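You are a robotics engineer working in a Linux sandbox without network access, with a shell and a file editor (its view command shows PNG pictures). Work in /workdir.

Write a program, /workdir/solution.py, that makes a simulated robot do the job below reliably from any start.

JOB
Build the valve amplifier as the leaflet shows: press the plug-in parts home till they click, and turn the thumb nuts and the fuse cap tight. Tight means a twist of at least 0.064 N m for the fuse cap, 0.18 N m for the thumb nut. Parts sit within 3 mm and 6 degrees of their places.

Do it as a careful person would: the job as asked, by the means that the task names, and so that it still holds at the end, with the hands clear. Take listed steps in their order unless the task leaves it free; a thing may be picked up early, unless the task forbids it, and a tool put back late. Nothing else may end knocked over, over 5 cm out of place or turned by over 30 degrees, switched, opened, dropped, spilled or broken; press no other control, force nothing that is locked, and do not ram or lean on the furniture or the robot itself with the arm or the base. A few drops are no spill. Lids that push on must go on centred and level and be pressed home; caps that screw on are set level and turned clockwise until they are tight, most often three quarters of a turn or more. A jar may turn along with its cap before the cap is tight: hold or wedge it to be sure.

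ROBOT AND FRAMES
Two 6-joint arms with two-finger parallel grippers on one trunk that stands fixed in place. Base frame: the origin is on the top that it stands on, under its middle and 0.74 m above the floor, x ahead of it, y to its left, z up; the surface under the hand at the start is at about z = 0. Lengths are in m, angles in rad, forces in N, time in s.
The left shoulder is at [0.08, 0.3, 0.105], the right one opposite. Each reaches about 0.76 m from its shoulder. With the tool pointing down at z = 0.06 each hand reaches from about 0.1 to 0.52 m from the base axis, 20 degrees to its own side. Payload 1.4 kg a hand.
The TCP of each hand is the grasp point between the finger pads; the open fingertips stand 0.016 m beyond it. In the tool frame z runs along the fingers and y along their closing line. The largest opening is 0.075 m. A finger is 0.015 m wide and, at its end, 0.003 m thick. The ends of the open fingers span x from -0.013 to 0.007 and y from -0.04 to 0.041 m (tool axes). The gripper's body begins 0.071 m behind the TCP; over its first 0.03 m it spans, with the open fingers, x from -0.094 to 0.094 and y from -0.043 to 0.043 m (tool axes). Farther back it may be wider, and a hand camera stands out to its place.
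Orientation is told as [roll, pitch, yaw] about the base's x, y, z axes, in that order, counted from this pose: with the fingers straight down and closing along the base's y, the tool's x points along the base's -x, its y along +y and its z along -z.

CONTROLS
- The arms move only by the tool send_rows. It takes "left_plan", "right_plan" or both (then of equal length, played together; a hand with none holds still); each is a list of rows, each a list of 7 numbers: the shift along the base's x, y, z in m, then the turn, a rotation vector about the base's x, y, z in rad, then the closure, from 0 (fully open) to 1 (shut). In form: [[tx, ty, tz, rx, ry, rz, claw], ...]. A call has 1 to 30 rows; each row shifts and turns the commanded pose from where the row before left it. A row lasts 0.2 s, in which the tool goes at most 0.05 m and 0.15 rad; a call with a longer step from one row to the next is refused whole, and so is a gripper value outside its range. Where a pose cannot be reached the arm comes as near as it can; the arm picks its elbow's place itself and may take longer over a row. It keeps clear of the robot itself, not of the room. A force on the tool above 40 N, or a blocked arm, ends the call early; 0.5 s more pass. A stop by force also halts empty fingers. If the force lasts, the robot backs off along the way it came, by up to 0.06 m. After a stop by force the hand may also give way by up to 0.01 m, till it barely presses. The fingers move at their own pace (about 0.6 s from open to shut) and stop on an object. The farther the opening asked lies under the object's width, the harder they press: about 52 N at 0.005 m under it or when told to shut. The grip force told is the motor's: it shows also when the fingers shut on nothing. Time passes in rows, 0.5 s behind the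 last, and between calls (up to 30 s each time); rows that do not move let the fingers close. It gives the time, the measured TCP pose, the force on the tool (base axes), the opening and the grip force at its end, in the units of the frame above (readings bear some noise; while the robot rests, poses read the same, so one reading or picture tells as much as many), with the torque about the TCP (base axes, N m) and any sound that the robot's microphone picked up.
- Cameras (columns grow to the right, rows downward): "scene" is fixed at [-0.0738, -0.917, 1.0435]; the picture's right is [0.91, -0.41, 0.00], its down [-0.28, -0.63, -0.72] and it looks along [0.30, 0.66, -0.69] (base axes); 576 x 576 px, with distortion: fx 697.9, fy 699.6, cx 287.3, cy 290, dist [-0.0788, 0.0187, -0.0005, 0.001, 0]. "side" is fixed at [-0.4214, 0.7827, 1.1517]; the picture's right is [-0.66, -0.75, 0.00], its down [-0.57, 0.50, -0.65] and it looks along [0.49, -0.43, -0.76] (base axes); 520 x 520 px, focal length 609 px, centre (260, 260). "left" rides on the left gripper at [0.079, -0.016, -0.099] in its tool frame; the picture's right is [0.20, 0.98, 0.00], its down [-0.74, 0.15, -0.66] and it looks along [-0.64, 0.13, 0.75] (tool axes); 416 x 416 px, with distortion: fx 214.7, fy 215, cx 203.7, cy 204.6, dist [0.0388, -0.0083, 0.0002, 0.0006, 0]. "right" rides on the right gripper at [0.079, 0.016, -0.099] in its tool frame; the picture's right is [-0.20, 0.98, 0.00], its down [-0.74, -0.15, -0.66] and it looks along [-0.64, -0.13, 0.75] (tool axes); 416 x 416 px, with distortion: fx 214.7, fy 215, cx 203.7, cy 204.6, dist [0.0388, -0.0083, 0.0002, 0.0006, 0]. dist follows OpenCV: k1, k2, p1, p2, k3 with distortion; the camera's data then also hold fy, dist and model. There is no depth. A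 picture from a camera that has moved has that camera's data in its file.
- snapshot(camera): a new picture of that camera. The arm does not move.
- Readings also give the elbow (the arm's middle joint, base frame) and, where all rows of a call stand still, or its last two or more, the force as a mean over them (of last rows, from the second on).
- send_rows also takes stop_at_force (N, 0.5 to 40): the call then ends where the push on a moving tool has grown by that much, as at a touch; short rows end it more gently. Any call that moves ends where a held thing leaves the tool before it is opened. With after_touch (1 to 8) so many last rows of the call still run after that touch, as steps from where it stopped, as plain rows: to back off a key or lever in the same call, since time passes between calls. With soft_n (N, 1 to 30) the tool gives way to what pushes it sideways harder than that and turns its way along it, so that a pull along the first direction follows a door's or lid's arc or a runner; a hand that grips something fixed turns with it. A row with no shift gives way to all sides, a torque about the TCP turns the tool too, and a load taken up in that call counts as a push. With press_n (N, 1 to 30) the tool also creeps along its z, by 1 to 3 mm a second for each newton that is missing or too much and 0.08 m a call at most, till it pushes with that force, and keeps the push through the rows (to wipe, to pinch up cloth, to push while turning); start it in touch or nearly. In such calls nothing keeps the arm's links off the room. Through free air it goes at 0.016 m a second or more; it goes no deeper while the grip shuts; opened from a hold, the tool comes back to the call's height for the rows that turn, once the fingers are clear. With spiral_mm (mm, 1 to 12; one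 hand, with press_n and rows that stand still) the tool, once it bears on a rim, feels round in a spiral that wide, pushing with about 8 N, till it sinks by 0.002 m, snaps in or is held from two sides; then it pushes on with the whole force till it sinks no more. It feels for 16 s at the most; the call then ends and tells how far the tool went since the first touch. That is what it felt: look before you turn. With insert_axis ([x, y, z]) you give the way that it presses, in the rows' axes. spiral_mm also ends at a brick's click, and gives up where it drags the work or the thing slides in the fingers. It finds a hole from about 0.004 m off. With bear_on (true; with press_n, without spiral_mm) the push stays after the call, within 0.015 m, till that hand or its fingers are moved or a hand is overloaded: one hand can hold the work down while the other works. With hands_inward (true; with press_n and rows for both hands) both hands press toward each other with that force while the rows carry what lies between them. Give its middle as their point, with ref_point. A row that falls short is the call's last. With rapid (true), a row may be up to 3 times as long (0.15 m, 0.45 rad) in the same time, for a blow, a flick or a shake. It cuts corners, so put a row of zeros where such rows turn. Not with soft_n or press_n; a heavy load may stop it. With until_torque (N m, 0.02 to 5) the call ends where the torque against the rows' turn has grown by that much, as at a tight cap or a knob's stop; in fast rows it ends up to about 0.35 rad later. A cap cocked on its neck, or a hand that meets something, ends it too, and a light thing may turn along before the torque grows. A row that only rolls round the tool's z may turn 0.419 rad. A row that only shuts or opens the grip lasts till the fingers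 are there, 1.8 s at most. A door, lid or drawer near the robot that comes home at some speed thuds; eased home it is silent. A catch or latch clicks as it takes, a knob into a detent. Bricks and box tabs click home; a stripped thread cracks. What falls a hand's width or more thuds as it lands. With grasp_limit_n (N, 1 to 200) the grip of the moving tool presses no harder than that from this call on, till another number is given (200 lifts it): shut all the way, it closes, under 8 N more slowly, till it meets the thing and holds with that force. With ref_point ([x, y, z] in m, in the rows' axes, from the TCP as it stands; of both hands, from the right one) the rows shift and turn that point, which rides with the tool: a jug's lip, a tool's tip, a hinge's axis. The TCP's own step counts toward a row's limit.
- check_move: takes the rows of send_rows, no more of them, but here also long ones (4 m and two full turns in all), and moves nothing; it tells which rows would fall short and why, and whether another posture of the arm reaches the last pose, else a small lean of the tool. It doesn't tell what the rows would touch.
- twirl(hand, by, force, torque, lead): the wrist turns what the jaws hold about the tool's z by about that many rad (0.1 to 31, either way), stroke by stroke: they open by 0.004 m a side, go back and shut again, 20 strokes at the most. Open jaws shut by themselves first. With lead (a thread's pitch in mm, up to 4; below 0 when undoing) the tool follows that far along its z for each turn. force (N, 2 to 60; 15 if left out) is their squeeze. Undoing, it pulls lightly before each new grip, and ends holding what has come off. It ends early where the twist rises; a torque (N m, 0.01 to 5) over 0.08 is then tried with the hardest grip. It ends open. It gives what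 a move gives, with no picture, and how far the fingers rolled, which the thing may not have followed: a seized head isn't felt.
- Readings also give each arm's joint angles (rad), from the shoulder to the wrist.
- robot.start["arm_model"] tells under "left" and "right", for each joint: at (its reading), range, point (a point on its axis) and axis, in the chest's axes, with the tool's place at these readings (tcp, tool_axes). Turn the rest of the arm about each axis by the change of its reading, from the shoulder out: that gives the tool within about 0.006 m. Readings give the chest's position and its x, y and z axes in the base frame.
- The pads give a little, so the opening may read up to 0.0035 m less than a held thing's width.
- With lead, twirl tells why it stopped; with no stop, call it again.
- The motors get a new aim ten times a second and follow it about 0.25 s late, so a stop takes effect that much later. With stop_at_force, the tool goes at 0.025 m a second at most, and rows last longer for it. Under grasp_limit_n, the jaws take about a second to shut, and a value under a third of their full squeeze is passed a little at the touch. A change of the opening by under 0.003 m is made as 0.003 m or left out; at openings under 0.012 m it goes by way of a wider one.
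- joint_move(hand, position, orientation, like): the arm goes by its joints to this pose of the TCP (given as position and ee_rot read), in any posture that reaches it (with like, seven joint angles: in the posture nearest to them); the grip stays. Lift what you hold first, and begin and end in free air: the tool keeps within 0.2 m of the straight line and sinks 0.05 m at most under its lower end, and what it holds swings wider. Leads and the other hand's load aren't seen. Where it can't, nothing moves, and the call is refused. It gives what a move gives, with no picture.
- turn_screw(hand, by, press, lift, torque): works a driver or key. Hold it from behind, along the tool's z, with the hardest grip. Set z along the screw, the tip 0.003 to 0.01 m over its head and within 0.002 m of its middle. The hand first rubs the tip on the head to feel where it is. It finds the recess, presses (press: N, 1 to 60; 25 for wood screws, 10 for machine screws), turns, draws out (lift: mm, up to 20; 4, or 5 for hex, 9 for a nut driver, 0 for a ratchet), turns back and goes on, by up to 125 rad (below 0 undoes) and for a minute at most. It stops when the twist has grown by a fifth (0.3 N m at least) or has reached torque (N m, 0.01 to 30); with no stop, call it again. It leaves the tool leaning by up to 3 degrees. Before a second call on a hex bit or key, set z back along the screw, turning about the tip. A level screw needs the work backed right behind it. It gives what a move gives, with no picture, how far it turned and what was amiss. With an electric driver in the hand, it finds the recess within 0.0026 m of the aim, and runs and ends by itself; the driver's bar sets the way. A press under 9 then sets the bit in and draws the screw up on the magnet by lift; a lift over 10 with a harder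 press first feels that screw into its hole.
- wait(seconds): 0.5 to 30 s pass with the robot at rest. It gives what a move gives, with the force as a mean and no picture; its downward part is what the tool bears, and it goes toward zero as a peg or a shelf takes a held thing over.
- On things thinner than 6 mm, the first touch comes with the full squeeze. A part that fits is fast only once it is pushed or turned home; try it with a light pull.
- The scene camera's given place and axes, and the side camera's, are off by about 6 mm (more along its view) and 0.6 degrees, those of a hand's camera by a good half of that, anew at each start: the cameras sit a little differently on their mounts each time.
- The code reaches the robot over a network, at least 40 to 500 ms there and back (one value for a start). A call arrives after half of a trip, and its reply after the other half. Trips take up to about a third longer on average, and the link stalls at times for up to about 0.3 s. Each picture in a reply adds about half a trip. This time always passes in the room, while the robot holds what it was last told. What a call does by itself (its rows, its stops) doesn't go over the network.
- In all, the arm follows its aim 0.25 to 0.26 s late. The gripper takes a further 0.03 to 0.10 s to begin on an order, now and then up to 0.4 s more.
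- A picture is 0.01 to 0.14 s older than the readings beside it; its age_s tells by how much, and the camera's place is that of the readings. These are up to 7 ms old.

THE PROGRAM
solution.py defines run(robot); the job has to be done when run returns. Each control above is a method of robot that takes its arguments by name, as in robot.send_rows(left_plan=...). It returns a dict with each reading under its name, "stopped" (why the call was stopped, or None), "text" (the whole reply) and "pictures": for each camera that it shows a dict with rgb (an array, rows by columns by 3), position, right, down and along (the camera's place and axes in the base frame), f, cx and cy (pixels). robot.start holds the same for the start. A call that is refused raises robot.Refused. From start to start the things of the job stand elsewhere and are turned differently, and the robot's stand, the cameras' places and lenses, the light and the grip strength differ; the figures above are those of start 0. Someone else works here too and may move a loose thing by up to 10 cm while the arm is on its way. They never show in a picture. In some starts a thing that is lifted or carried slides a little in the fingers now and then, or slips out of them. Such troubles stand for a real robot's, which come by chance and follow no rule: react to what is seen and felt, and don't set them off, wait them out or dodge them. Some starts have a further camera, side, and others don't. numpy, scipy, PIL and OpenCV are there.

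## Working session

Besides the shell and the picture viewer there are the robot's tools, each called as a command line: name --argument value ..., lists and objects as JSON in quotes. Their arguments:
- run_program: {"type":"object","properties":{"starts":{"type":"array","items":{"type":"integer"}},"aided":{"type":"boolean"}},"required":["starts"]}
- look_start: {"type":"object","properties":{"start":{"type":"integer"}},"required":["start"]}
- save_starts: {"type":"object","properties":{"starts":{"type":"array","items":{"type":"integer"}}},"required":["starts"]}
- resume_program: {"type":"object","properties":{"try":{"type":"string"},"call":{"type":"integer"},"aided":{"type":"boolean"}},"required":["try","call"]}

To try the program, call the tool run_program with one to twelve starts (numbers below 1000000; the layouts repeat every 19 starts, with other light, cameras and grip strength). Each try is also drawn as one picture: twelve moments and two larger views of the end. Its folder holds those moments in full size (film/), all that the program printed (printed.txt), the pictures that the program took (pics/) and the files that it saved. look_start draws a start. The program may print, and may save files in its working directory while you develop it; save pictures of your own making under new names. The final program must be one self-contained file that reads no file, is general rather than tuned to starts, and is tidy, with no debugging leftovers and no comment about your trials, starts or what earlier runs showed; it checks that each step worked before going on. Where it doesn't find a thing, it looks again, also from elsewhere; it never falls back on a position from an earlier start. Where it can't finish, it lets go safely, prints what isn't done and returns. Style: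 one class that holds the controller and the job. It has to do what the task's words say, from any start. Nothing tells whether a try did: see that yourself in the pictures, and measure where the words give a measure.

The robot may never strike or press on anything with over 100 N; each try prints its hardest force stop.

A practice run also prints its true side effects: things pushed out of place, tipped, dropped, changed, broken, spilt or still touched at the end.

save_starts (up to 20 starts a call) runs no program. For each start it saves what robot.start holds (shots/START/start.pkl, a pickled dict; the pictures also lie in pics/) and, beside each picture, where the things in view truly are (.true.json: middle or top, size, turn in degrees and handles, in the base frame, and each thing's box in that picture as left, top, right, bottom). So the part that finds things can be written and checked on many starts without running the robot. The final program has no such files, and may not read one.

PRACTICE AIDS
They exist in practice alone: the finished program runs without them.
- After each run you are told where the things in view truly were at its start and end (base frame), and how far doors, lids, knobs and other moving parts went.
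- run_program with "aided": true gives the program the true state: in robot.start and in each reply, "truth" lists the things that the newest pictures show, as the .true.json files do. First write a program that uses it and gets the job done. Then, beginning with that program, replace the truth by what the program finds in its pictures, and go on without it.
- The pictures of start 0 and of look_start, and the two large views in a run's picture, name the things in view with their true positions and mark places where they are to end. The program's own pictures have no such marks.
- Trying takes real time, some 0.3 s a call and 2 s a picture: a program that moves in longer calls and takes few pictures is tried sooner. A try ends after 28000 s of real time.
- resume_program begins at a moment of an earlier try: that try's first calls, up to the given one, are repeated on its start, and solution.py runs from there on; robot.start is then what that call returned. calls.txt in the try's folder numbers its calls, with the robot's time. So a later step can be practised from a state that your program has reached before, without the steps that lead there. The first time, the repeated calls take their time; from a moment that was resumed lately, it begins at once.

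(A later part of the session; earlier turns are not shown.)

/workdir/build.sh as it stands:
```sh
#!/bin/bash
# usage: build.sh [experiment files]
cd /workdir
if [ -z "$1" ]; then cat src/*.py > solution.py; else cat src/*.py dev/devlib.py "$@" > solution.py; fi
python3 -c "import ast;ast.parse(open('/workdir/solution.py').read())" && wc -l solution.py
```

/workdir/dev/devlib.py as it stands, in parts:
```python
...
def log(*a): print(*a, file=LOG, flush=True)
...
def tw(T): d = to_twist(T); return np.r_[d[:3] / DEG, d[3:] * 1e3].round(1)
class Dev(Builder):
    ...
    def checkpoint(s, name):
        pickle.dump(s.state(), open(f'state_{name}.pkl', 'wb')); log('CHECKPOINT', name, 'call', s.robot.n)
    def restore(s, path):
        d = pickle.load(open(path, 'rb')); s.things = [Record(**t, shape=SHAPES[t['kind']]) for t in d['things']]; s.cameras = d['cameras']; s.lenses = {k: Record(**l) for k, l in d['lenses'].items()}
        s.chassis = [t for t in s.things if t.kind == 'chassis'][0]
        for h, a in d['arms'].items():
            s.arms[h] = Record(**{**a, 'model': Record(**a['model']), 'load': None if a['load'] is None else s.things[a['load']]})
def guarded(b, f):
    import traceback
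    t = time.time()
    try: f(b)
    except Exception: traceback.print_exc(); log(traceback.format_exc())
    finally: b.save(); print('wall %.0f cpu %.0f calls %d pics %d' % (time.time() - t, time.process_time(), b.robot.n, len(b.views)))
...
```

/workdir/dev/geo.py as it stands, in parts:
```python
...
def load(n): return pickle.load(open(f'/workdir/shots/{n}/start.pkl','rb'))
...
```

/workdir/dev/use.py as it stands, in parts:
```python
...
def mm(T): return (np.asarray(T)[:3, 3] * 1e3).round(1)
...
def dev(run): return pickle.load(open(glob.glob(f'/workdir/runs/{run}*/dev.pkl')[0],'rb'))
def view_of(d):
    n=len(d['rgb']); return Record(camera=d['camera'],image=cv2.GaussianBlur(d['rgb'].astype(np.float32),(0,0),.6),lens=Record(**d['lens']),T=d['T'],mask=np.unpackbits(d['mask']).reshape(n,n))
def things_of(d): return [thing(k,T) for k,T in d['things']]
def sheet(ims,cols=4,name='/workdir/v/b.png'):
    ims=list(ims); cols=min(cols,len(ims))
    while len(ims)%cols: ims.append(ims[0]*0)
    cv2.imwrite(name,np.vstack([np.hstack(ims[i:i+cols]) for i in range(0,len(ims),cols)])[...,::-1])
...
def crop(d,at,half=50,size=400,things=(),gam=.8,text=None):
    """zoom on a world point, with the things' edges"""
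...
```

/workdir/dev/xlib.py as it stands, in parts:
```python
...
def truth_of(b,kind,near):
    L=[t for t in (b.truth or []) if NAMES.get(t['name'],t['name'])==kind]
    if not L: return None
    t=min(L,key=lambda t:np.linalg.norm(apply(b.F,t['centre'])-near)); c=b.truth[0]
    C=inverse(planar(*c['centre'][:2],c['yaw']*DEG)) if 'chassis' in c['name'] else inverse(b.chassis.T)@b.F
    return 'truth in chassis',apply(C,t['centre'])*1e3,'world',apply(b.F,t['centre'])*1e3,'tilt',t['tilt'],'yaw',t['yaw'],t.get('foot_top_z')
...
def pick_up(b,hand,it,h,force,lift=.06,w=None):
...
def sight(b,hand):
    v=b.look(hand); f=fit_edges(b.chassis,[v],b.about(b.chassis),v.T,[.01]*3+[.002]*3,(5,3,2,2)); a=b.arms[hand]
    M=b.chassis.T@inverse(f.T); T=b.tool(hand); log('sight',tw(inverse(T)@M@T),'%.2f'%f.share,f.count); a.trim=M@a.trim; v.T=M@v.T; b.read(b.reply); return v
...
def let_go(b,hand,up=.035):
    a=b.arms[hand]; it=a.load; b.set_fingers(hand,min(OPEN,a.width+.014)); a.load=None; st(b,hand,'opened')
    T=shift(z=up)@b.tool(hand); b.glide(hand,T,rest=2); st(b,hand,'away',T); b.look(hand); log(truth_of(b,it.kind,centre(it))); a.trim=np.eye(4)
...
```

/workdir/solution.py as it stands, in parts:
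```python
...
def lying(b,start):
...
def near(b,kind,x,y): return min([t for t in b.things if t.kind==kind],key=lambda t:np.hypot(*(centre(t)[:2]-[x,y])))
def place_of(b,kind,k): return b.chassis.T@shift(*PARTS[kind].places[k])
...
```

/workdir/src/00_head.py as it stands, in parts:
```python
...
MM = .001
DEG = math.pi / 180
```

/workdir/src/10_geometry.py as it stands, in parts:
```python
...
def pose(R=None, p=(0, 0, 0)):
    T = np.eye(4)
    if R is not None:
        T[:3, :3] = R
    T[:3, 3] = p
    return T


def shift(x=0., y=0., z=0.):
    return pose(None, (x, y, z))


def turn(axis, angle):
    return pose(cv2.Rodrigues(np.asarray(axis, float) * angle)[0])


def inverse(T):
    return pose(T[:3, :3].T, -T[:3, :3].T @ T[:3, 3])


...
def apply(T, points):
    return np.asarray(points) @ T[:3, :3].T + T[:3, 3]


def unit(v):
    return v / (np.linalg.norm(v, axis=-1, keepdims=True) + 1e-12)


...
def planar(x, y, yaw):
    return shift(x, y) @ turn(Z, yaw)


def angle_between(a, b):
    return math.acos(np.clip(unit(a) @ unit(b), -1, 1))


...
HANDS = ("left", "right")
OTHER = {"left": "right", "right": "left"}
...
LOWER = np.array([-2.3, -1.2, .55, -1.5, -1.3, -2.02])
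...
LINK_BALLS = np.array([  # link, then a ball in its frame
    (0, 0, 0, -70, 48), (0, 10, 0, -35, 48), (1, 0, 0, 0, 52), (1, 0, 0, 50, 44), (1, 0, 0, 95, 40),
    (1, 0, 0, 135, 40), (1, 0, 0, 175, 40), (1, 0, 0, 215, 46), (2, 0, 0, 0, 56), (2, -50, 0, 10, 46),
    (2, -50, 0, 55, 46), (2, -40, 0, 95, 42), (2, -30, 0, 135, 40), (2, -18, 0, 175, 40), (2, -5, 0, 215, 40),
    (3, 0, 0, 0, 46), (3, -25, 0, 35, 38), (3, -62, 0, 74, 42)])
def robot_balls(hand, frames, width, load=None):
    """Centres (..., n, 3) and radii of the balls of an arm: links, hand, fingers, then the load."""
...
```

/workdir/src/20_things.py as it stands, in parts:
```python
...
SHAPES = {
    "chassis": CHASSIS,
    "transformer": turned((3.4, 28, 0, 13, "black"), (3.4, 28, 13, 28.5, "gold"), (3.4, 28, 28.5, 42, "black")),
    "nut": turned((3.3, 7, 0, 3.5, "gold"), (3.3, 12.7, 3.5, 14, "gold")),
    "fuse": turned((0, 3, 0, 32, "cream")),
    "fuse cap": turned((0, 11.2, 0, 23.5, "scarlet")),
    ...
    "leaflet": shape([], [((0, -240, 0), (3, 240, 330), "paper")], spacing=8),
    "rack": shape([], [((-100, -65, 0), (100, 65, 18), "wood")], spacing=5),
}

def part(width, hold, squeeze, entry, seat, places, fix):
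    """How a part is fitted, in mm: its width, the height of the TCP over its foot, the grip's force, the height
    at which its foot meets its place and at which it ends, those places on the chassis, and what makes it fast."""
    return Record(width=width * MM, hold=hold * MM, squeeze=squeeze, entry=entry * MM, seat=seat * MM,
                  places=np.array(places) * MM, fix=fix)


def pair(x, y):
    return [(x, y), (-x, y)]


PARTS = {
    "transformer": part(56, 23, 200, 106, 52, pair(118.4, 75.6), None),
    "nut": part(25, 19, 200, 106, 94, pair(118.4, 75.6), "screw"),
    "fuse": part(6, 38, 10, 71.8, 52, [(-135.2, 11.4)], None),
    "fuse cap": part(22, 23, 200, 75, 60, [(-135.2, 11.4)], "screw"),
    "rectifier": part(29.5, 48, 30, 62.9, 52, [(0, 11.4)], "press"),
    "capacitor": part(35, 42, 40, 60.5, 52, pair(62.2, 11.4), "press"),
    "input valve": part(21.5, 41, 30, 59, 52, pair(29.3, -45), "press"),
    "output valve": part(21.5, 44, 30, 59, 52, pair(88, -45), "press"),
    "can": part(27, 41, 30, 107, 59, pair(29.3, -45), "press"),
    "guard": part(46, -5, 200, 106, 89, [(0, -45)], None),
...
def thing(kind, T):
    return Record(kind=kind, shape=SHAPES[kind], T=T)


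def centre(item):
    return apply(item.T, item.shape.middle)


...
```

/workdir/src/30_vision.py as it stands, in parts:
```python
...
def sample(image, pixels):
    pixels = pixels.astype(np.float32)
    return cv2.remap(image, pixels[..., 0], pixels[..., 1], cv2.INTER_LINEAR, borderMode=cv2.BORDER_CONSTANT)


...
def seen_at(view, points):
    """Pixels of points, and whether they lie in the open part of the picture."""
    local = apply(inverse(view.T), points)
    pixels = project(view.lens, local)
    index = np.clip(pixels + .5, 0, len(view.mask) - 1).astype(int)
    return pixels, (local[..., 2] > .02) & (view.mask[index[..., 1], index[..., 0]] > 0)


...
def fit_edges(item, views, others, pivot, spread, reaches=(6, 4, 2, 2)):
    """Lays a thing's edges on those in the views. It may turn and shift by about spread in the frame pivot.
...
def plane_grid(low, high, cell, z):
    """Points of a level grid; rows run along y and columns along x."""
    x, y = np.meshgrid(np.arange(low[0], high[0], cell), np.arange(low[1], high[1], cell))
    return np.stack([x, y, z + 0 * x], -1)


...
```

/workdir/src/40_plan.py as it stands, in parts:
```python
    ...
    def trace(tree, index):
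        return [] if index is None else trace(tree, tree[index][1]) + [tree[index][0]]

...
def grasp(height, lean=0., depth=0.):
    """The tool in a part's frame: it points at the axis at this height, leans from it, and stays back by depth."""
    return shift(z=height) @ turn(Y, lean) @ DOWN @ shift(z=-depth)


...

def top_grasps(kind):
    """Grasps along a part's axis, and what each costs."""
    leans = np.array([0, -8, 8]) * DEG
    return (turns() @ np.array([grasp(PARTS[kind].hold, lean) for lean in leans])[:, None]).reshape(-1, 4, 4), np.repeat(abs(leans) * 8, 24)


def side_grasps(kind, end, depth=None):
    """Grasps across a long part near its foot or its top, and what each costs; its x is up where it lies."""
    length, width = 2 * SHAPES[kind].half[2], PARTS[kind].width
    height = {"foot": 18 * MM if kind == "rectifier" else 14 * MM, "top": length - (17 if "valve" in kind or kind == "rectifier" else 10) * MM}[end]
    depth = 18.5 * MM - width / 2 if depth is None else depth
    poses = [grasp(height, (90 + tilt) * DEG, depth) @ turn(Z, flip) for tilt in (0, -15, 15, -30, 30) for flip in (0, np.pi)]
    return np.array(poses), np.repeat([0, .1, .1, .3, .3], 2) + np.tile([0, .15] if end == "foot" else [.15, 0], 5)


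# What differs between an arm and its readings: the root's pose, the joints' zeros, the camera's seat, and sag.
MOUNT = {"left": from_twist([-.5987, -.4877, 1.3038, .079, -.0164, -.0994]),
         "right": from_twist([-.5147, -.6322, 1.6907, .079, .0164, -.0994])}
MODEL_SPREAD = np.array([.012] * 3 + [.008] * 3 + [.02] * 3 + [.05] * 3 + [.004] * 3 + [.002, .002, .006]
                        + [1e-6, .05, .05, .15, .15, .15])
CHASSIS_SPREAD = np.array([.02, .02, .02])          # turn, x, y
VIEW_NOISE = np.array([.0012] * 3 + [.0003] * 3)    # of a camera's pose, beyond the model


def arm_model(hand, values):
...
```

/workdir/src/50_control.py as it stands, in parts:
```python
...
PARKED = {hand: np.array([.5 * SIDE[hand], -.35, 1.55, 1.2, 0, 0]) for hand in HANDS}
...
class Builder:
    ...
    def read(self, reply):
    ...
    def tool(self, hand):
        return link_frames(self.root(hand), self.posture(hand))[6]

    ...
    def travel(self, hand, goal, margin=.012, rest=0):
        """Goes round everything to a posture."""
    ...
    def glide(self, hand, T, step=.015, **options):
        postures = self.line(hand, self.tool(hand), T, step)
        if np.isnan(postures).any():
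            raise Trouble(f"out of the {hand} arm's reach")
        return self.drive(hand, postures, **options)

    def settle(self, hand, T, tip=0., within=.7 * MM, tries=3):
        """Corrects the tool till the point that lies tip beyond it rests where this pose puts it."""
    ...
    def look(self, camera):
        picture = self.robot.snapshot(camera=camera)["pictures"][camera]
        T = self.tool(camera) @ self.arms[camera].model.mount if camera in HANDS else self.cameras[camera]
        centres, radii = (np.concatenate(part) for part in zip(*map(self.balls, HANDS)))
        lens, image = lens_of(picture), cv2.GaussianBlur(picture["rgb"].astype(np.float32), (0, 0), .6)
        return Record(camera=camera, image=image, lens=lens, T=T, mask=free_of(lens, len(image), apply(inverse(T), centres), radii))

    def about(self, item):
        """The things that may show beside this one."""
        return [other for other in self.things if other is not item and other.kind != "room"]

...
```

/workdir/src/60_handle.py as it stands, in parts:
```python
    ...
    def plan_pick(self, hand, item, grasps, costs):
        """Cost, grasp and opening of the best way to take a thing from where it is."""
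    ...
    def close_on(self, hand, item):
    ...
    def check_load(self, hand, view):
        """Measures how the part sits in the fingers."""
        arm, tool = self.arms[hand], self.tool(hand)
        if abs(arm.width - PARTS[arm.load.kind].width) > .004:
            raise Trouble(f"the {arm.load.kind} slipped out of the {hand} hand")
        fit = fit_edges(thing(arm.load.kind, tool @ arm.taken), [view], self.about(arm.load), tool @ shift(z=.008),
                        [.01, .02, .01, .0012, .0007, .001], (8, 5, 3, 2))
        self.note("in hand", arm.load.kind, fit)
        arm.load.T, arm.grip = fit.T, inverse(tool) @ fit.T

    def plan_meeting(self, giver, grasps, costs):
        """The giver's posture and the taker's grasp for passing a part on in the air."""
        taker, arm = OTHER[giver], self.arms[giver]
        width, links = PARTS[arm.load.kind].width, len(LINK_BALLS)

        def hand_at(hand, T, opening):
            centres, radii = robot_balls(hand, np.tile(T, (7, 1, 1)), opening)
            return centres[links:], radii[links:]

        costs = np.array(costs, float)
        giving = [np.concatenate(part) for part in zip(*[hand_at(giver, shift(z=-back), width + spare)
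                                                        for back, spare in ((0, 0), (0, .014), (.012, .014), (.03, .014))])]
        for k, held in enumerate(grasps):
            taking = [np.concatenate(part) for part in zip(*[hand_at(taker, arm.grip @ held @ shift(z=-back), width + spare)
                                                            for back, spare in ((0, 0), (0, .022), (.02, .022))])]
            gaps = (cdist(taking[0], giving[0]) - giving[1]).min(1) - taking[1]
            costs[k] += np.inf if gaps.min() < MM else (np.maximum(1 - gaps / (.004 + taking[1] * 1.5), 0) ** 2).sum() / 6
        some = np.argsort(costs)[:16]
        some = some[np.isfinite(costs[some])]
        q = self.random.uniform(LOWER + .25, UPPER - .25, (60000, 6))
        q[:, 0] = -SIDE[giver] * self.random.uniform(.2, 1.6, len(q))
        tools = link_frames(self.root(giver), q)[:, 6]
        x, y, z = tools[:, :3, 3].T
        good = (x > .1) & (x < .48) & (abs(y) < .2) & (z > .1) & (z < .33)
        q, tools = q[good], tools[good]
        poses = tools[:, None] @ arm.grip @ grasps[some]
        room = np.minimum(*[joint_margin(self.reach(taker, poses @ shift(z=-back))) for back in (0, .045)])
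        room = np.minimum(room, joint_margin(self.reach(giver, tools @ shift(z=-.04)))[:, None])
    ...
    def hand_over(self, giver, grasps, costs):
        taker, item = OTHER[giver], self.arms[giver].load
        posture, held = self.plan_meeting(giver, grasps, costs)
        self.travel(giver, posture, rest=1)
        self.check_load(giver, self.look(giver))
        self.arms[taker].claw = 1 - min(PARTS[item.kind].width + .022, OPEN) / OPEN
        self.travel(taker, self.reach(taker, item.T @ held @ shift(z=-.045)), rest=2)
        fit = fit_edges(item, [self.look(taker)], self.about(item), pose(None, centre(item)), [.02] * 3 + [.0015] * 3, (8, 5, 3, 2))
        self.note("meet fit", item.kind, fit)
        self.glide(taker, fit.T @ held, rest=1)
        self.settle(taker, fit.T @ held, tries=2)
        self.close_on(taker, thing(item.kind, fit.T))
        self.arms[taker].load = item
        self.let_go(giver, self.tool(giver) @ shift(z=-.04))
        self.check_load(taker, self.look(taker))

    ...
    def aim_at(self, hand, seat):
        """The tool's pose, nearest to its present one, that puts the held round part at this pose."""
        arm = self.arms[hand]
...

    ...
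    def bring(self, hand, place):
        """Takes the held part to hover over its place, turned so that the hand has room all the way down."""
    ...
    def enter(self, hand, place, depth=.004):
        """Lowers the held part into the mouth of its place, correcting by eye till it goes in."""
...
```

View /workdir/runs/016_start16/film.png

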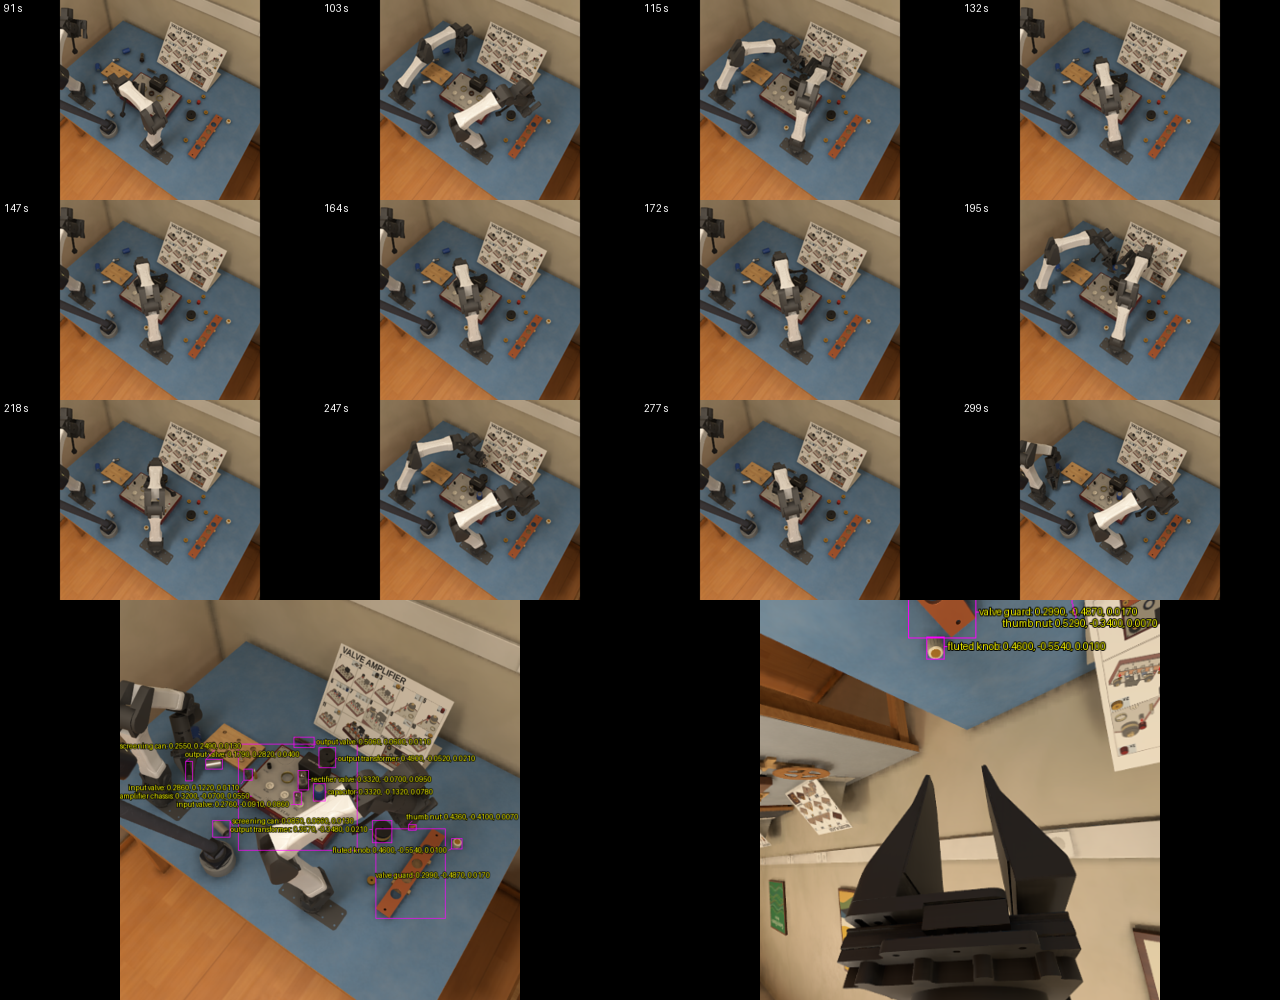

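```bash
cd /workdir; sed -n '133,152p' runs/016*/calls_log.txt | cut -c1-260; grep -n "in hand" runs/016*/log.txt | sed -n '1,6p;24,40p' | cut -c1-100;  cat > /tmp/a.py <<'EOF'
exec(open('/workdir/dev/use.py').read())
D=dev('016')['views']
print([(d['n'],d['camera'][0]) for d in D])
ims=[]
for d in D:
    if d['n'] not in (12,19,20,28,103,117,140,143,150,151,162,166): continue
    T=d['arms'][d['camera']]['tool']
    ims.append(crop(d,apply(T,[0,0,.025]),75,380,[t for t in things_of(d) if t.kind==d['tag']]))
sheet(ims,4)
EOF
python3 /tmp/a.py
```

```text
133 t=237.2 send_rows {'left_plan': 15} None []
134 t=None snapshot {'camera': 'left'} None 
135 t=238.7 send_rows {'left_plan': 4} stopped in row 4 (left hand): the force on the tool passed its limit at 40 N (the readings are from after the stop); the commanded pose is now the measured one ['stops so far: 1, the hardest at 40 N', 'stopped in row 4 (l
136 t=239.7 send_rows {'left_plan': 2} None ['stops so far: 1, the hardest at 40 N']
137 t=240.7 send_rows {'left_plan': 2} None ['stops so far: 1, the hardest at 40 N']
138 t=242.4 send_rows {'left_plan': 1, 'grasp_limit_n': 30} None ['stops so far: 1, the hardest at 40 N']
139 t=244.0 send_rows {'left_plan': 5} None ['stops so far: 1, the hardest at 40 N']
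140 t=None snapshot {'camera': 'left'} None 
141 t=247.5 send_rows {'left_plan': 12} None ['stops so far: 1, the hardest at 40 N']
142 t=None snapshot {'camera': 'left'} None 
143 t=251.6 send_rows {'right_plan': 17} None ['stops so far: 1, the hardest at 40 N']
144 t=None snapshot {'camera': 'right'} None 
145 t=253.1 send_rows {'right_plan': 4} None ['stops so far: 1, the hardest at 40 N']
146 t=254.1 send_rows {'right_plan': 2} None ['stops so far: 1, the hardest at 40 N']
147 t=255.7 send_rows {'right_plan': 1, 'grasp_limit_n': 30} None ['stops so far: 1, the hardest at 40 N']
148 t=257.0 send_rows {'left_plan': 1} None ['stops so far: 1, the hardest at 40 N']
149 t=258.2 send_rows {'left_plan': 3} None ['stops so far: 1, the hardest at 40 N']
150 t=None snapshot {'camera': 'right'} None 
151 t=None snapshot {'camera': 'left'} None 
152 t=262.2 send_rows {'left_plan': 16} None ['stops so far: 1, the hardest at 40 N']
4:   in hand rectifier [-0.4  0.9 -1.4 -1.9  1.2 -1. ] 0.56 91
5:   in hand rectifier [-0.1  0.2 -0.5 -2.1  0.5 -0.6] 0.49 92
7:   in hand rectifier [ 0.5  0.1  0.  -0.3  0.3  0.1] 0.73 100
10:   in hand rectifier [ 0.1  0.4  0.  -0.3  0.1 -0.5] 0.65 99
12:   in hand rectifier [ 0.1 -0.5 -0.  -2.  -0.1 -0.3] 0.50 98
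14:   in hand rectifier [-0.  -0.4 -0.  -2.  -0.1 -0.4] 0.54 98
76:   in hand input valve [-0.   0.9 -0.3  1.9  0.7  1.1] 0.28 29
77:   in hand input valve [-0.   0.6 -0.2  1.6  0.4  0.9] 0.20 25
79:   in hand input valve [-0.1 -0.2  0.   1.2  0.3  0.6] 0.36 36
82:   in hand input valve [-0.  -0.3  0.   1.   1.1  1.2] 0.36 39
84:   in hand input valve [ 0.  -0.1  0.   0.8  1.1  1.1] 0.55 38
86:   in hand input valve [-0.1 -0.5  0.   0.3  1.   0.9] 0.45 38
88:   in hand input valve [-0.  -0.4  0.   0.1  0.9  0.8] 0.38 37
99:   in hand output valve [ 0.1 -1.4 -0.1 -1.8 -0.7 -1.3] 0.77 53
107:  File "solution.py", line 1087, in hand_over
[(2, 'l'), (8, 'l'), (10, 'l'), (12, 'r'), (19, 'r'), (20, 'l'), (23, 'r'), (25, 'r'), (28, 'r'), (30, 'r'), (32, 'r'), (35, 'r'), (37, 'r'), (39, 'r'), (42, 'r'), (45, 'r'), (48, 'r'), (50, 'r'), (52, 'r'), (55, 'r'), (58, 'r'), (61, 'r'), (63, 'r'), (65, 'r'), (68, 'r'), (70, 'r'), (72, 'r'), (74, 'r'), (76, 'r'), (78, 'r'), (82, 'r'), (85, 'l'), (91, 'l'), (93, 'l'), (95, 'r'), (102, 'r'), (103, 'l'), (106, 'r'), (108, 'r'), (111, 'r'), (114, 'r'), (117, 'r'), (119, 'r'), (121, 'r'), (123, 'r'), (125, 'r'), (127, 'r'), (131, 'r'), (134, 'l'), (140, 'l'), (142, 'l'), (144, 'r'), (150, 'r'), (151, 'l'), (154, 'r'), (156, 'r'), (159, 'r'), (162, 'r'), (164, 'r'), (166, 'r'), (168, 'r'), (170, 'r'), (172, 'r'), (176, 'r'), (179, 'l'), (185, 'l')]
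```

View /workdir/v/b.png

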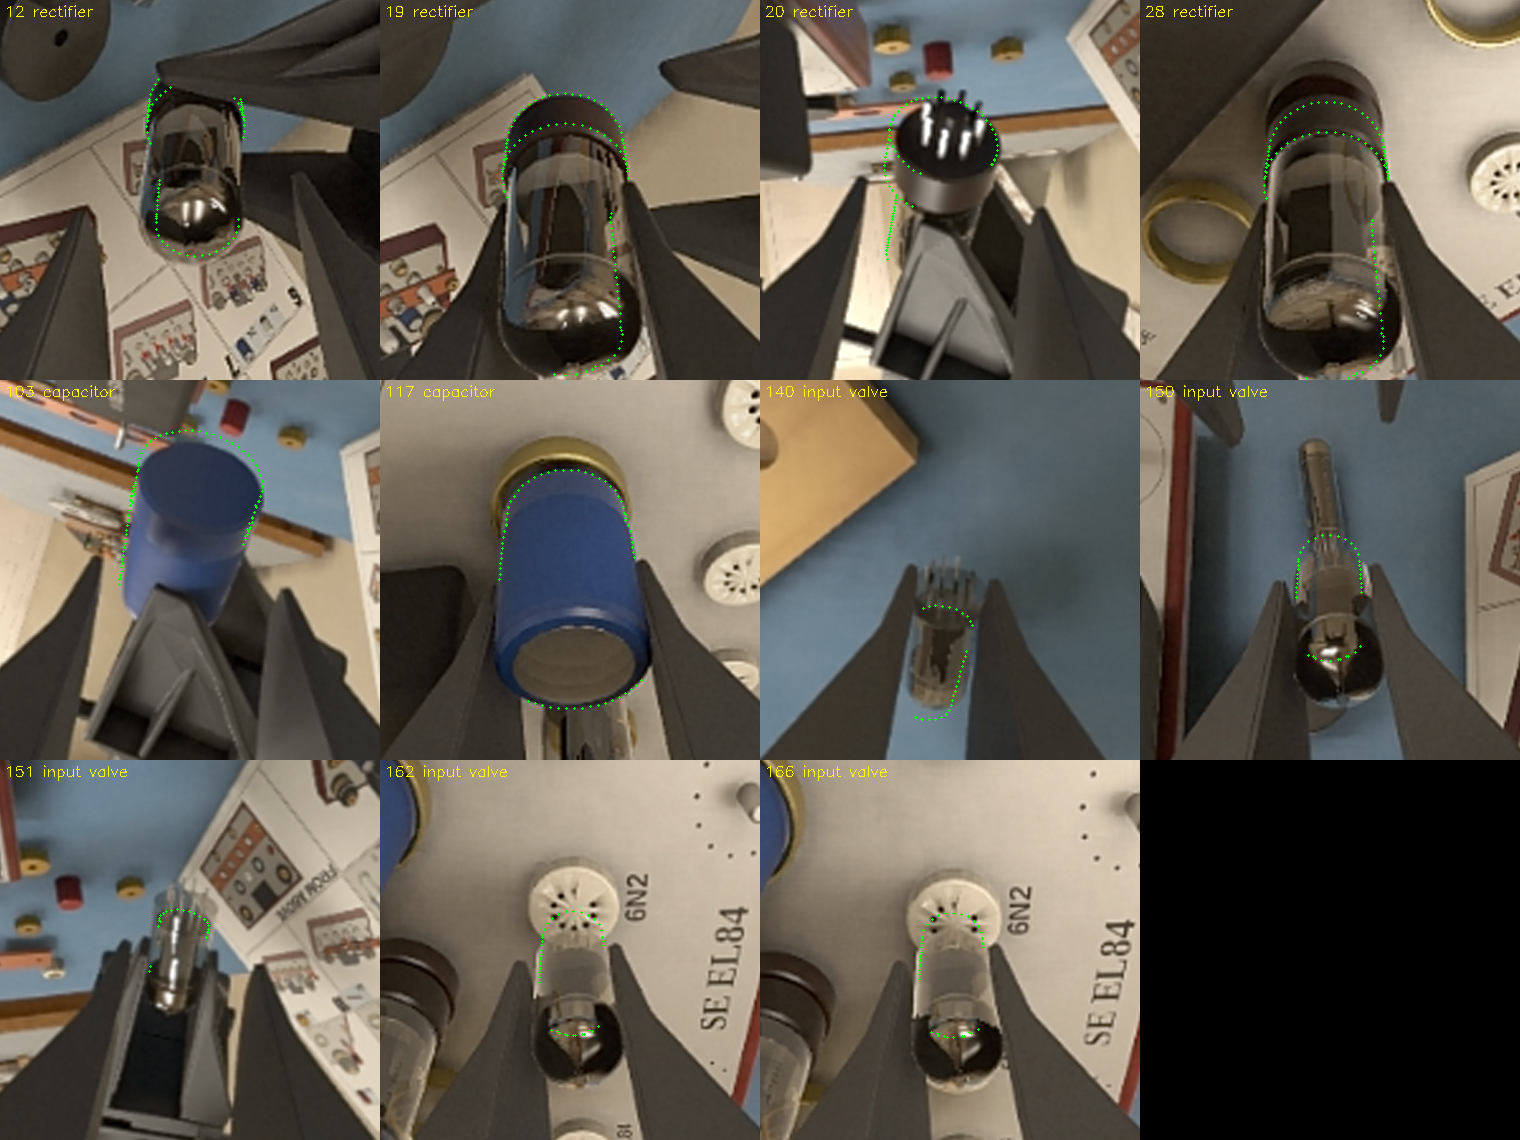

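```bash
cd /workdir; cat > /tmp/a.py <<'EOF'
exec(open('/workdir/dev/use.py').read())
R=dev('016'); D=R['views']
NAMES={'rectifier valve':'rectifier'}
for d in D:
    if d['n'] not in (2,8,10,12,19,20,85,91,93,95,102,134,140,142,144,150,151,154,179,185): continue
    th=things_of(d); ch=[t for t in th if t.kind=='chassis'][0]; F=ch.T@inverse(planar(.32,-.07,-90*DEG))
    h=d['camera']; T=d['arms'][h]['tool']
    it=min([t for t in th if t.kind==d['tag']],key=lambda t:np.linalg.norm(centre(t)-T[:3,3]))
    tr=[t for t in d['truth'] if NAMES.get(t['name'],t['name'])==d['tag']]
    if not tr: continue
    t=min(tr,key=lambda t:np.linalg.norm(apply(F,t['centre'])-centre(it)))
    print(d['n'],h,d['tag'],'model in tool',apply(inverse(T),centre(it))*1e3,'truth',apply(inverse(T),apply(F,t['centre']))*1e3,'tilt %.0f'%(angle_between(it.T[:3,2],Z)/DEG),t['tilt'],'tool',mm(T))
for l in R['lags']:
    if 133<=l['n']<=139 or 3<=l['n']<=7 or 86<=l['n']<=90: print(l['n'],l['done'],l['err']*1e3,l['F'],l['M']*100)
EOF
python3 /tmp/a.py
```

```text
2 left rectifier model in tool [-25.9   1.6  58.2] truth [-25.9   1.6  58.2] tilt 90 92 tool [529.1 160.8  64.5]
8 left rectifier model in tool [-21.6  -0.   11. ] truth [-19.9  -0.1   9.9] tilt 91 92 tool [545.7 174.3  58.4]
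10 left rectifier model in tool [-23.4   1.7  10.3] truth [-20.2   1.   10.6] tilt 54 54 tool [476.6 -56.3 116.2]
12 right rectifier model in tool [-2.3  1.3 47.1] truth [-2.9  0.7 50.2] tilt 54 54 tool [ 457.6 -115.3  155.3]
19 right rectifier model in tool [6.3 0.  2.3] truth [ 4.5 -1.7  4.4] tilt 57 54 tool [475.3 -78.9 131.7]
20 left rectifier model in tool [-22.3  -3.8  49. ] truth [-19.9  -1.8  49.8] tilt 56 54 tool [479.5 -24.9 139.4]
85 left capacitor model in tool [-14.6   0.2  50.7] truth [-14.6   0.2  50.7] tilt 90 90 tool [521.2 334.1  63.3]
91 left capacitor model in tool [-5.1  0.   2.7] truth [-6.1 -2.3  4.2] tilt 87 87 tool [557.9 332.7  56. ]
93 left capacitor model in tool [-6.5  0.1  3.1] truth [-5.2 -0.3  4.5] tilt 55 53 tool [433.3  -7.7 163.5]
95 right capacitor model in tool [ 4.4  0.1 59.7] truth [ 4.8 -1.1 60.3] tilt 55 53 tool [436.  -63.5 201.1]
102 right capacitor model in tool [ 1.8  0.  15.2] truth [ 2.3 -0.5 14.5] tilt 54 53 tool [434.9 -25.8 175.1]
134 left input valve model in tool [-10.2  -2.9  52.4] truth [-10.2  -2.9  52.4] tilt 90 90 tool [435.6 336.8  63.4]
140 left input valve model in tool [-22.3   0.   11.2] truth [-24.9  -0.2  20.1] tilt 87 87 tool [436.3 333.5  48.5]
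142 left input valve model in tool [-20.3   0.8  12.7] truth [-22.8   1.   19.9] tilt 55 52 tool [476.2 -30.5 168.2]
144 right input valve model in tool [ 1.2  0.3 56.2] truth [-5.8 -0.  54.3] tilt 55 52 tool [ 472.2 -101.1  201.6]
150 right input valve model in tool [ 1.8 -0.  13. ] truth [-6.1 -1.  10.1] tilt 55 53 tool [478.  -66.  176.8]
151 left input valve model in tool [-19.4  -0.8  49.4] truth [-23.   -1.6  58.5] tilt 55 53 tool [467.7  -8.9 198. ]
154 right input valve model in tool [ 2.9  0.3 13.9] truth [-7.4  0.1  8.7] tilt 0 2 tool [272.5 -98.3 113.7]
179 left output valve model in tool [-21.4   1.1  40.5] truth [-21.4   1.1  40.5] tilt 90 90 tool [163.3 282.6  56.8]
185 left output valve model in tool [-23.5   0.   -5.4] truth [-25.7  -1.9  -5.6] tilt 87 87 tool [157.6 265.5  48.8]
3 True [ -0.3   3.1  -7.6 -13.1   2.8  -0.4] [ 1.5 -1.   6.5] [0. 7. 6.]
4 True [-0.5  0.1 -0.5 14.7  2.3 -9.3] [-12.7   2.2  -0.5] [2. 6. 4.]
5 True [ -0.2   7.9 -15.5  25.2  -1.8   0.9] [ 9.9 -3.5  5.1] [ 6. 15. -1.]
7 True [ -2.3 -16.5  27.  -24.5   1.9  -0.6] [-12.5   2.9  -2.9] [ 3. -5. -3.]
86 True [  2.6   3.3  -5.3 -14.2  -2.5   2.7] [-2.5  1.4  5.7] [6. 4. 5.]
87 True [  1.2  -6.   10.5 -25.9  -1.2  -1.6] [-12.8  -0.8   2.8] [13. -8.  5.]
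88 True [  0.  -14.2  26.7 -39.6  -2.1   0.9] [ 5.4 -0.2  8. ] [20. 11.  2.]
90 True [ -2.6   1.  -19.1  75.3   3.4  -0.1] [-0.3 -1.6 -4.2] [ 5. -6.  7.]
133 True [ 1.6 -5.6  7.9  7.6 -3.7 11.6] [-8.2 -0.2 -1.6] [-5. -5.  6.]
135 False [  0.8  20.1  15.2 -65.6  -0.8  21.1] [-7.4  0.7 -1.2] [ 2. -5.  3.]
136 True [  1.    8.9  22.5 -66.3  -4.1  17.6] [-2.6 -1.3 22. ] [-52.  33.  22.]
137 True [  0.9   7.2   1.9 -51.5  -1.3   8. ] [ 2.3 -2.6 31.8] [-57.  65.  23.]
139 True [ -2.6 -17.9 -23.2 112.    8.9 -25.3] [-0.6 -0.2 -3.2] [ 4. -5.  7.]
```

```bash
cd /workdir; python3 - <<'EOF'
s=open('src/60_handle.py').read()
a=s.index('    def plan_meeting('); b=s.index('        q = self.random.uniform(LOWER + .25')
s=s[:a]+'''    def plan_meeting(self, giver, grasps, costs):
        """The giver's posture and the taker's grasp for passing a part on in the air."""
        taker, arm = OTHER[giver], self.arms[giver]
        width, links = PARTS[arm.load.kind].width, len(LINK_BALLS)
        grasps, costs = meeting_grasps(giver, arm.grip, width, grasps, costs)
        some = np.nonzero(np.isfinite(costs))[0]
'''+s[b:]
s=s.replace('''        fit = fit_edges(item, [self.look(taker)], self.about(item), pose(None, centre(item)), [.02] * 3 + [.0015] * 3, (8, 5, 3, 2))
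        self.note("meet fit", item.kind, fit)
        self.glide(taker, fit.T @ held, rest=1)
        self.settle(taker, fit.T @ held, tries=2)
        self.close_on(taker, thing(item.kind, fit.T))
        self.arms[taker].load = item
''','''        self.look(taker)
        self.glide(taker, item.T @ held, rest=1)
        self.settle(taker, item.T @ held, tries=2)
        self.close_on(taker, item)
''')
s=s.replace('''        arm.load.T, arm.grip = fit.T, inverse(tool) @ fit.T''','''        if not PARTS[arm.load.kind].glass:
            arm.load.T, arm.grip = fit.T, inverse(tool) @ fit.T''')
open('src/60_handle.py','w').write(s)
s=open('src/40_plan.py').read()
a=s.index('def top_grasps'); b=s.index('def side_grasps')
s=s[:a]+'''def top_grasps(kind):
    """Grasps along a part's axis, and what each costs."""
    leans = np.array([0, -8, 8]) * DEG
    return np.array([grasp(PARTS[kind].hold, lean) for lean in leans]), abs(leans) * 8


def meeting_grasps(giver, grip, width, grasps, costs):
    """The taker's grasps with its fingers across the giver's, so that each hand centres the part one way, and their costs."""
    def hand_at(hand, T, stages):
        balls = [robot_balls(hand, np.tile(T @ shift(z=-back), (7, 1, 1)), width + spare) for back, spare in stages]
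        return [np.concatenate([part[len(LINK_BALLS):] for part in parts]) for parts in zip(*balls)]

    across = math.atan2(grip[1, 1], grip[1, 0])
    grasps = np.vstack([turn(Z, across + half) @ grasps for half in (0, np.pi)])
    costs = np.tile(np.array(costs, float), 2)
    giving = hand_at(giver, np.eye(4), ((0, 0), (0, .014), (.012, .014), (.03, .014)))
    for k, held in enumerate(grasps):
        centres, radii = hand_at(OTHER[giver], grip @ held, ((0, 0), (0, .022), (.02, .022)))
        gaps = (cdist(centres, giving[0]) - giving[1]).min(1) - radii
        costs[k] += np.inf if gaps.min() < MM else (np.maximum(1 - gaps / (.004 + radii), 0) ** 2).sum() / 6
    return grasps, costs


'''+s[b:]
open('src/40_plan.py','w').write(s)
s=open('src/20_things.py').read()
s=s.replace('def part(width, hold, squeeze, entry, seat, places, fix):','def part(width, hold, squeeze, entry, seat, places, fix, glass=False):').replace('fix=fix)','fix=fix, glass=glass)')
s=s.replace('[(0, 11.4)], "press")','[(0, 11.4)], "press", True)').replace('pair(29.3, -45), "press"),\n    "output','pair(29.3, -45), "press", True),\n    "output').replace('pair(88, -45), "press")','pair(88, -45), "press", True)')
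s=s.replace(', 30, 62.9',', 200, 62.9').replace(', 40, 60.5',', 200, 60.5').replace(', 30, 59,',', 200, 59,').replace(', 30, 107',', 200, 107')
open('src/20_things.py','w').write(s)
EOF
cat > /tmp/a.py <<'EOF'
exec(open('/workdir/dev/use.py').read())
np.set_printoptions(precision=2)
for kind in ('rectifier','capacitor','input valve','output valve','can'):
    w=PARTS[kind].width; G,C=side_grasps(kind,'foot')
    print(kind,'foot->top',np.array([meeting_grasps('left',inverse(g),w,*top_grasps(kind))[1].min() for g in G]))
    G,C=side_grasps(kind,'top')
    print(kind,'top->foot',np.array([meeting_grasps('left',inverse(g),w,*side_grasps(kind,'foot',.005))[1].min() for g in G]))
EOF
python3 /tmp/a.py
```

```text
rectifier foot->top [0.    inf 0.05  inf 0.   1.38  inf  inf 0.   0.  ]
rectifier top->foot [1.03 0.   0.03 0.    inf 0.   0.   0.    inf 0.02]
capacitor foot->top [0.    inf 0.14  inf 0.    inf  inf  inf 0.   0.01]
capacitor top->foot [ inf 0.01  inf 0.    inf 0.13 0.3  0.    inf  inf]
input valve foot->top [0.    inf 0.01  inf 0.    inf  inf  inf 0.   0.03]
input valve top->foot [ inf 0.02  inf 0.    inf 0.21 0.22 0.    inf  inf]
output valve foot->top [0.    inf 0.    inf 0.   0.26  inf  inf 0.   0.  ]
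output valve top->foot [0.55 0.   0.   0.    inf 0.   0.   0.    inf 0.03]
can foot->top [0.    inf 0.02  inf 0.    inf  inf  inf 0.   0.02]
can top->foot [ inf 0.01  inf 0.    inf 0.14 0.21 0.    inf  inf]
```

```bash
cd /workdir; python3 - <<'EOF'
s=open('src/40_plan.py').read()
a=s.index('def side_grasps'); b=s.index('# What differs between an arm')
s=s[:a]+'''def side_grasps(kind, end):
    """Grasps across a long part at its foot or its top that leave the other end free, and what each costs."""
    inset = PARTS[kind].inset[end == "top"]
    height, way = (inset, 1) if end == "foot" else (2 * SHAPES[kind].half[2] - inset, -1)
    options = [(0, 0, 0), (15, 0, .1), (-15, 0, .15), (28, 0, .3), (30, 1, .4), (40, 1, .6)]
    return (np.array([grasp(height, (90 + way * tilt) * DEG, 18.5 * MM - PARTS[kind].width / 2) @ turn(Z, np.pi * (back + (way < 0)))
                      for tilt, back, _ in options]), np.array([cost for *_, cost in options]))


'''+s[b:]
open('src/40_plan.py','w').write(s)
s=open('src/20_things.py').read()
s=s.replace('fix, glass=False):','fix, inset=(0, 0), glass=False):').replace('fix=fix, glass','fix=fix, inset=np.array(inset) * MM, glass')
s=s.replace('[(0, 11.4)], "press", True)','[(0, 11.4)], "press", (19, 24), True)').replace('"press", True)','"press", (14, 19), True)').replace('pair(62.2, 11.4), "press")','pair(62.2, 11.4), "press", (15, 12))').replace('107, 59, pair(29.3, -45), "press")','107, 59, pair(29.3, -45), "press", (13, 12))')
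open('src/20_things.py','w').write(s)
EOF
cat > /tmp/a.py <<'EOF'
exec(open('/workdir/dev/use.py').read())
D=dev('015')['views']+dev('006_start16')['views']
out=[]
for z,lo,hi in ((.018,(.2,.08),(.56,.40)),(.017,(.11,-.62),(.47,-.30))):
    g=plane_grid(lo,hi,.0005,z); S=[]
    for d in D:
        if d['camera'] not in HANDS: continue
        v=view_of(d); px,sh=seen_at(v,g)
        if sh.mean()<.05: continue
        im=sample(v.image,px); im[~sh]=np.nan; S.append(im[:640,:720].astype(np.float16))
    out.append(np.nan_to_num(np.nanmedian(np.array(S),0)).astype(np.uint8)[::-1])
sheet(out,2)
EOF
python3 /tmp/a.py 2>/dev/null
```

```text
(no output)
```

View /workdir/v/b.png

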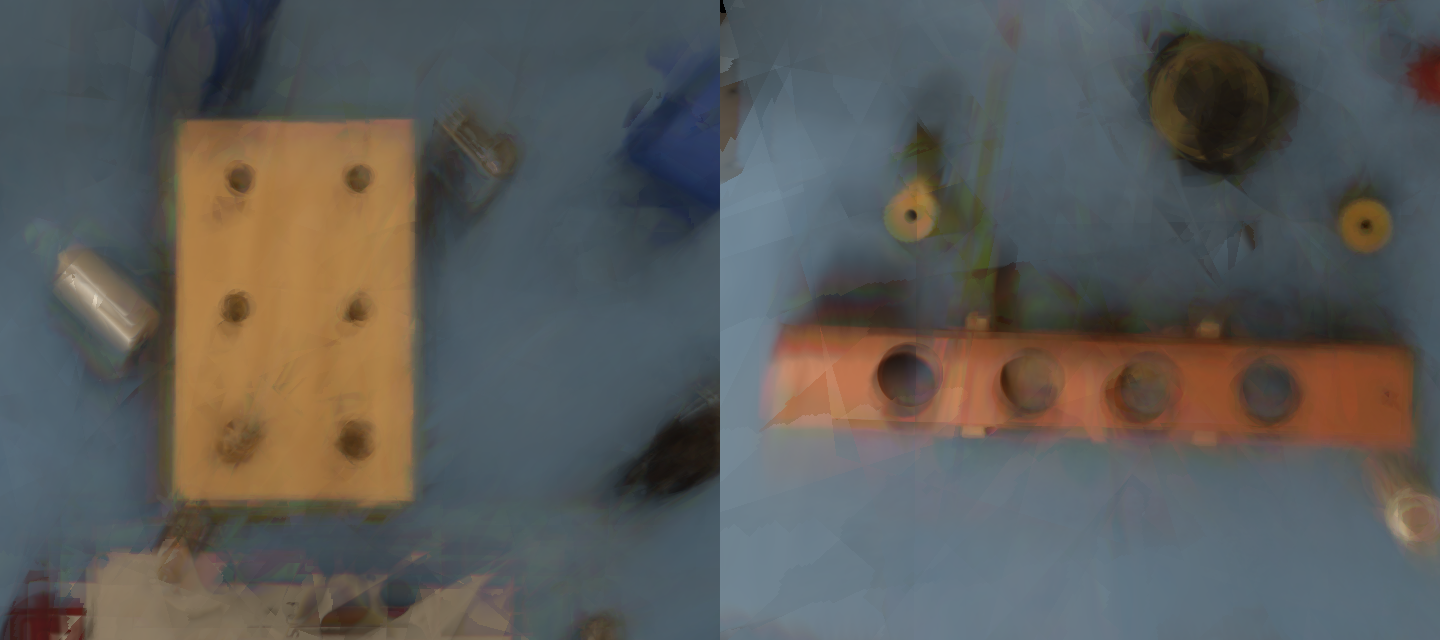

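```bash
cd /workdir; sed -i 's/((-100, -65, 0), (100, 65, 18), "wood")/((-95, -60, 0), (95, 60, 18), "wood")/' src/20_things.py
python3 - <<'EOF'
s=open('dev/x8.py').read()
a=s.index('def job'); open('dev/xlib.py','a').write(s[:a]+'''
def setup16(b):
    b.restore('/workdir/runs/006_start16/state_cal.pkl'); b.things+=lying(b,16)
    b.things+=[thing('leaflet',shift(.58,-.07,0)@turn(Y,.4)),thing('rack',planar(.3475,.245,np.pi/2))]
def scan(b,h,P,span=4,step=.8):
    a=b.arms[h]; K=PARTS[a.load.kind]; b.check_load(h,b.sight(h)); b.glide(h,b.aim_at(h,shift(z=K.entry+.004)@P),rest=1); b.check_load(h,b.sight(h)); b.trace(h,'above',P)
    T0=b.aim_at(h,shift(z=K.entry+.004)@P); c=np.zeros(3); last=None
    for ax in (0,1):
        u=unit(T0[:3,ax]*[1,1,0]); res=[]; good=[]
        for d in np.arange(-span,span+.01,step):
            T=shift(*(c+u*d*MM))@T0; b.glide(h,T,rest=1); b.settle(h,T,a.grip[2,3],.4*MM,1); p0=(a.load.T-P)[:3,3]
            b.glide(h,shift(z=-.008)@b.tool(h),pace=.15,rest=1,touch=True); p=(a.load.T-P)[:3,3]; dz=(b.height(h)-K.entry)*1e3
            res.append('%.1f,%.1f:%.1f'%(p0@u*1e3,p0@np.cross(Z,u)*1e3,dz)); good.append((dz,p0@u))
            b.glide(h,shift(z=K.entry+.004-b.height(h))@b.tool(h))
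        log('scan',ax,' '.join(res)); g=np.array(good); m=g[:,0]<g[:,0].min()+1.2; c=c+u*g[m,1].mean()
    T=shift(*c)@T0; b.glide(h,T,rest=1); b.settle(h,T,a.grip[2,3],.4*MM,2); b.look(h); b.trace(h,'best',P)
def press_test(b,h,P,zs=(3,1,-2,-5,-8,-11)):
    a=b.arms[h]; it=a.load; K=PARTS[it.kind]; T=shift(z=-b.height(h))@b.tool(h)
    for z in zs:
        ok=b.glide(h,shift(z=K.seat+z*MM)@T,pace=.2,rest=2,touch=True); b.trace(h,'press %.0f'%z,P)
        if not ok or 'heard' in b.reply['text']: break
    b.glide(h,shift(z=b.height(h))@T,rest=1); b.let_go(h,shift(z=.05)@b.tool(h)); b.look(h); log(truth_of(b,it.kind,centre(it))); a.trim=np.eye(4)
''')
EOF
cat > dev/x8.py <<'EOF'
def job(b):
    setup16(b)
    for kind,xy,k in (('input valve',(.44,.33),0),('can',(.255,.25),0),('output valve',(.16,.28),0),('rectifier',(.56,.19),0),('capacitor',(.55,.32),0)):
        it=near(b,kind,*xy); b.tag=kind; log('=====',kind); h='right'; a=b.arms[h]
        c,G,w=b.plan_pick('left',it,*side_grasps(kind,'foot')); log('plan',c,w,tw(G))
        b.pick_up('left',it,G,w); b.hand_over('left',*top_grasps(kind)); b.checkpoint('got_'+kind[:3]); b.look('left'); b.travel('left',PARKED['left'])
        P=place_of(b,kind,k); b.bring(h,P)
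        if kind=='can': b.enter(h,P); press_test(b,h,P,(35,20,10,4,1,-2,-5,-8,-11,-14,-17))
        else: scan(b,h,P); press_test(b,h,P)
        log(list(b.reply)); b.travel(h,PARKED[h])
def run(robot): guarded(Dev(robot), job)
EOF
./build.sh dev/xlib.py dev/x8.py
```

```text
1322 solution.py
```

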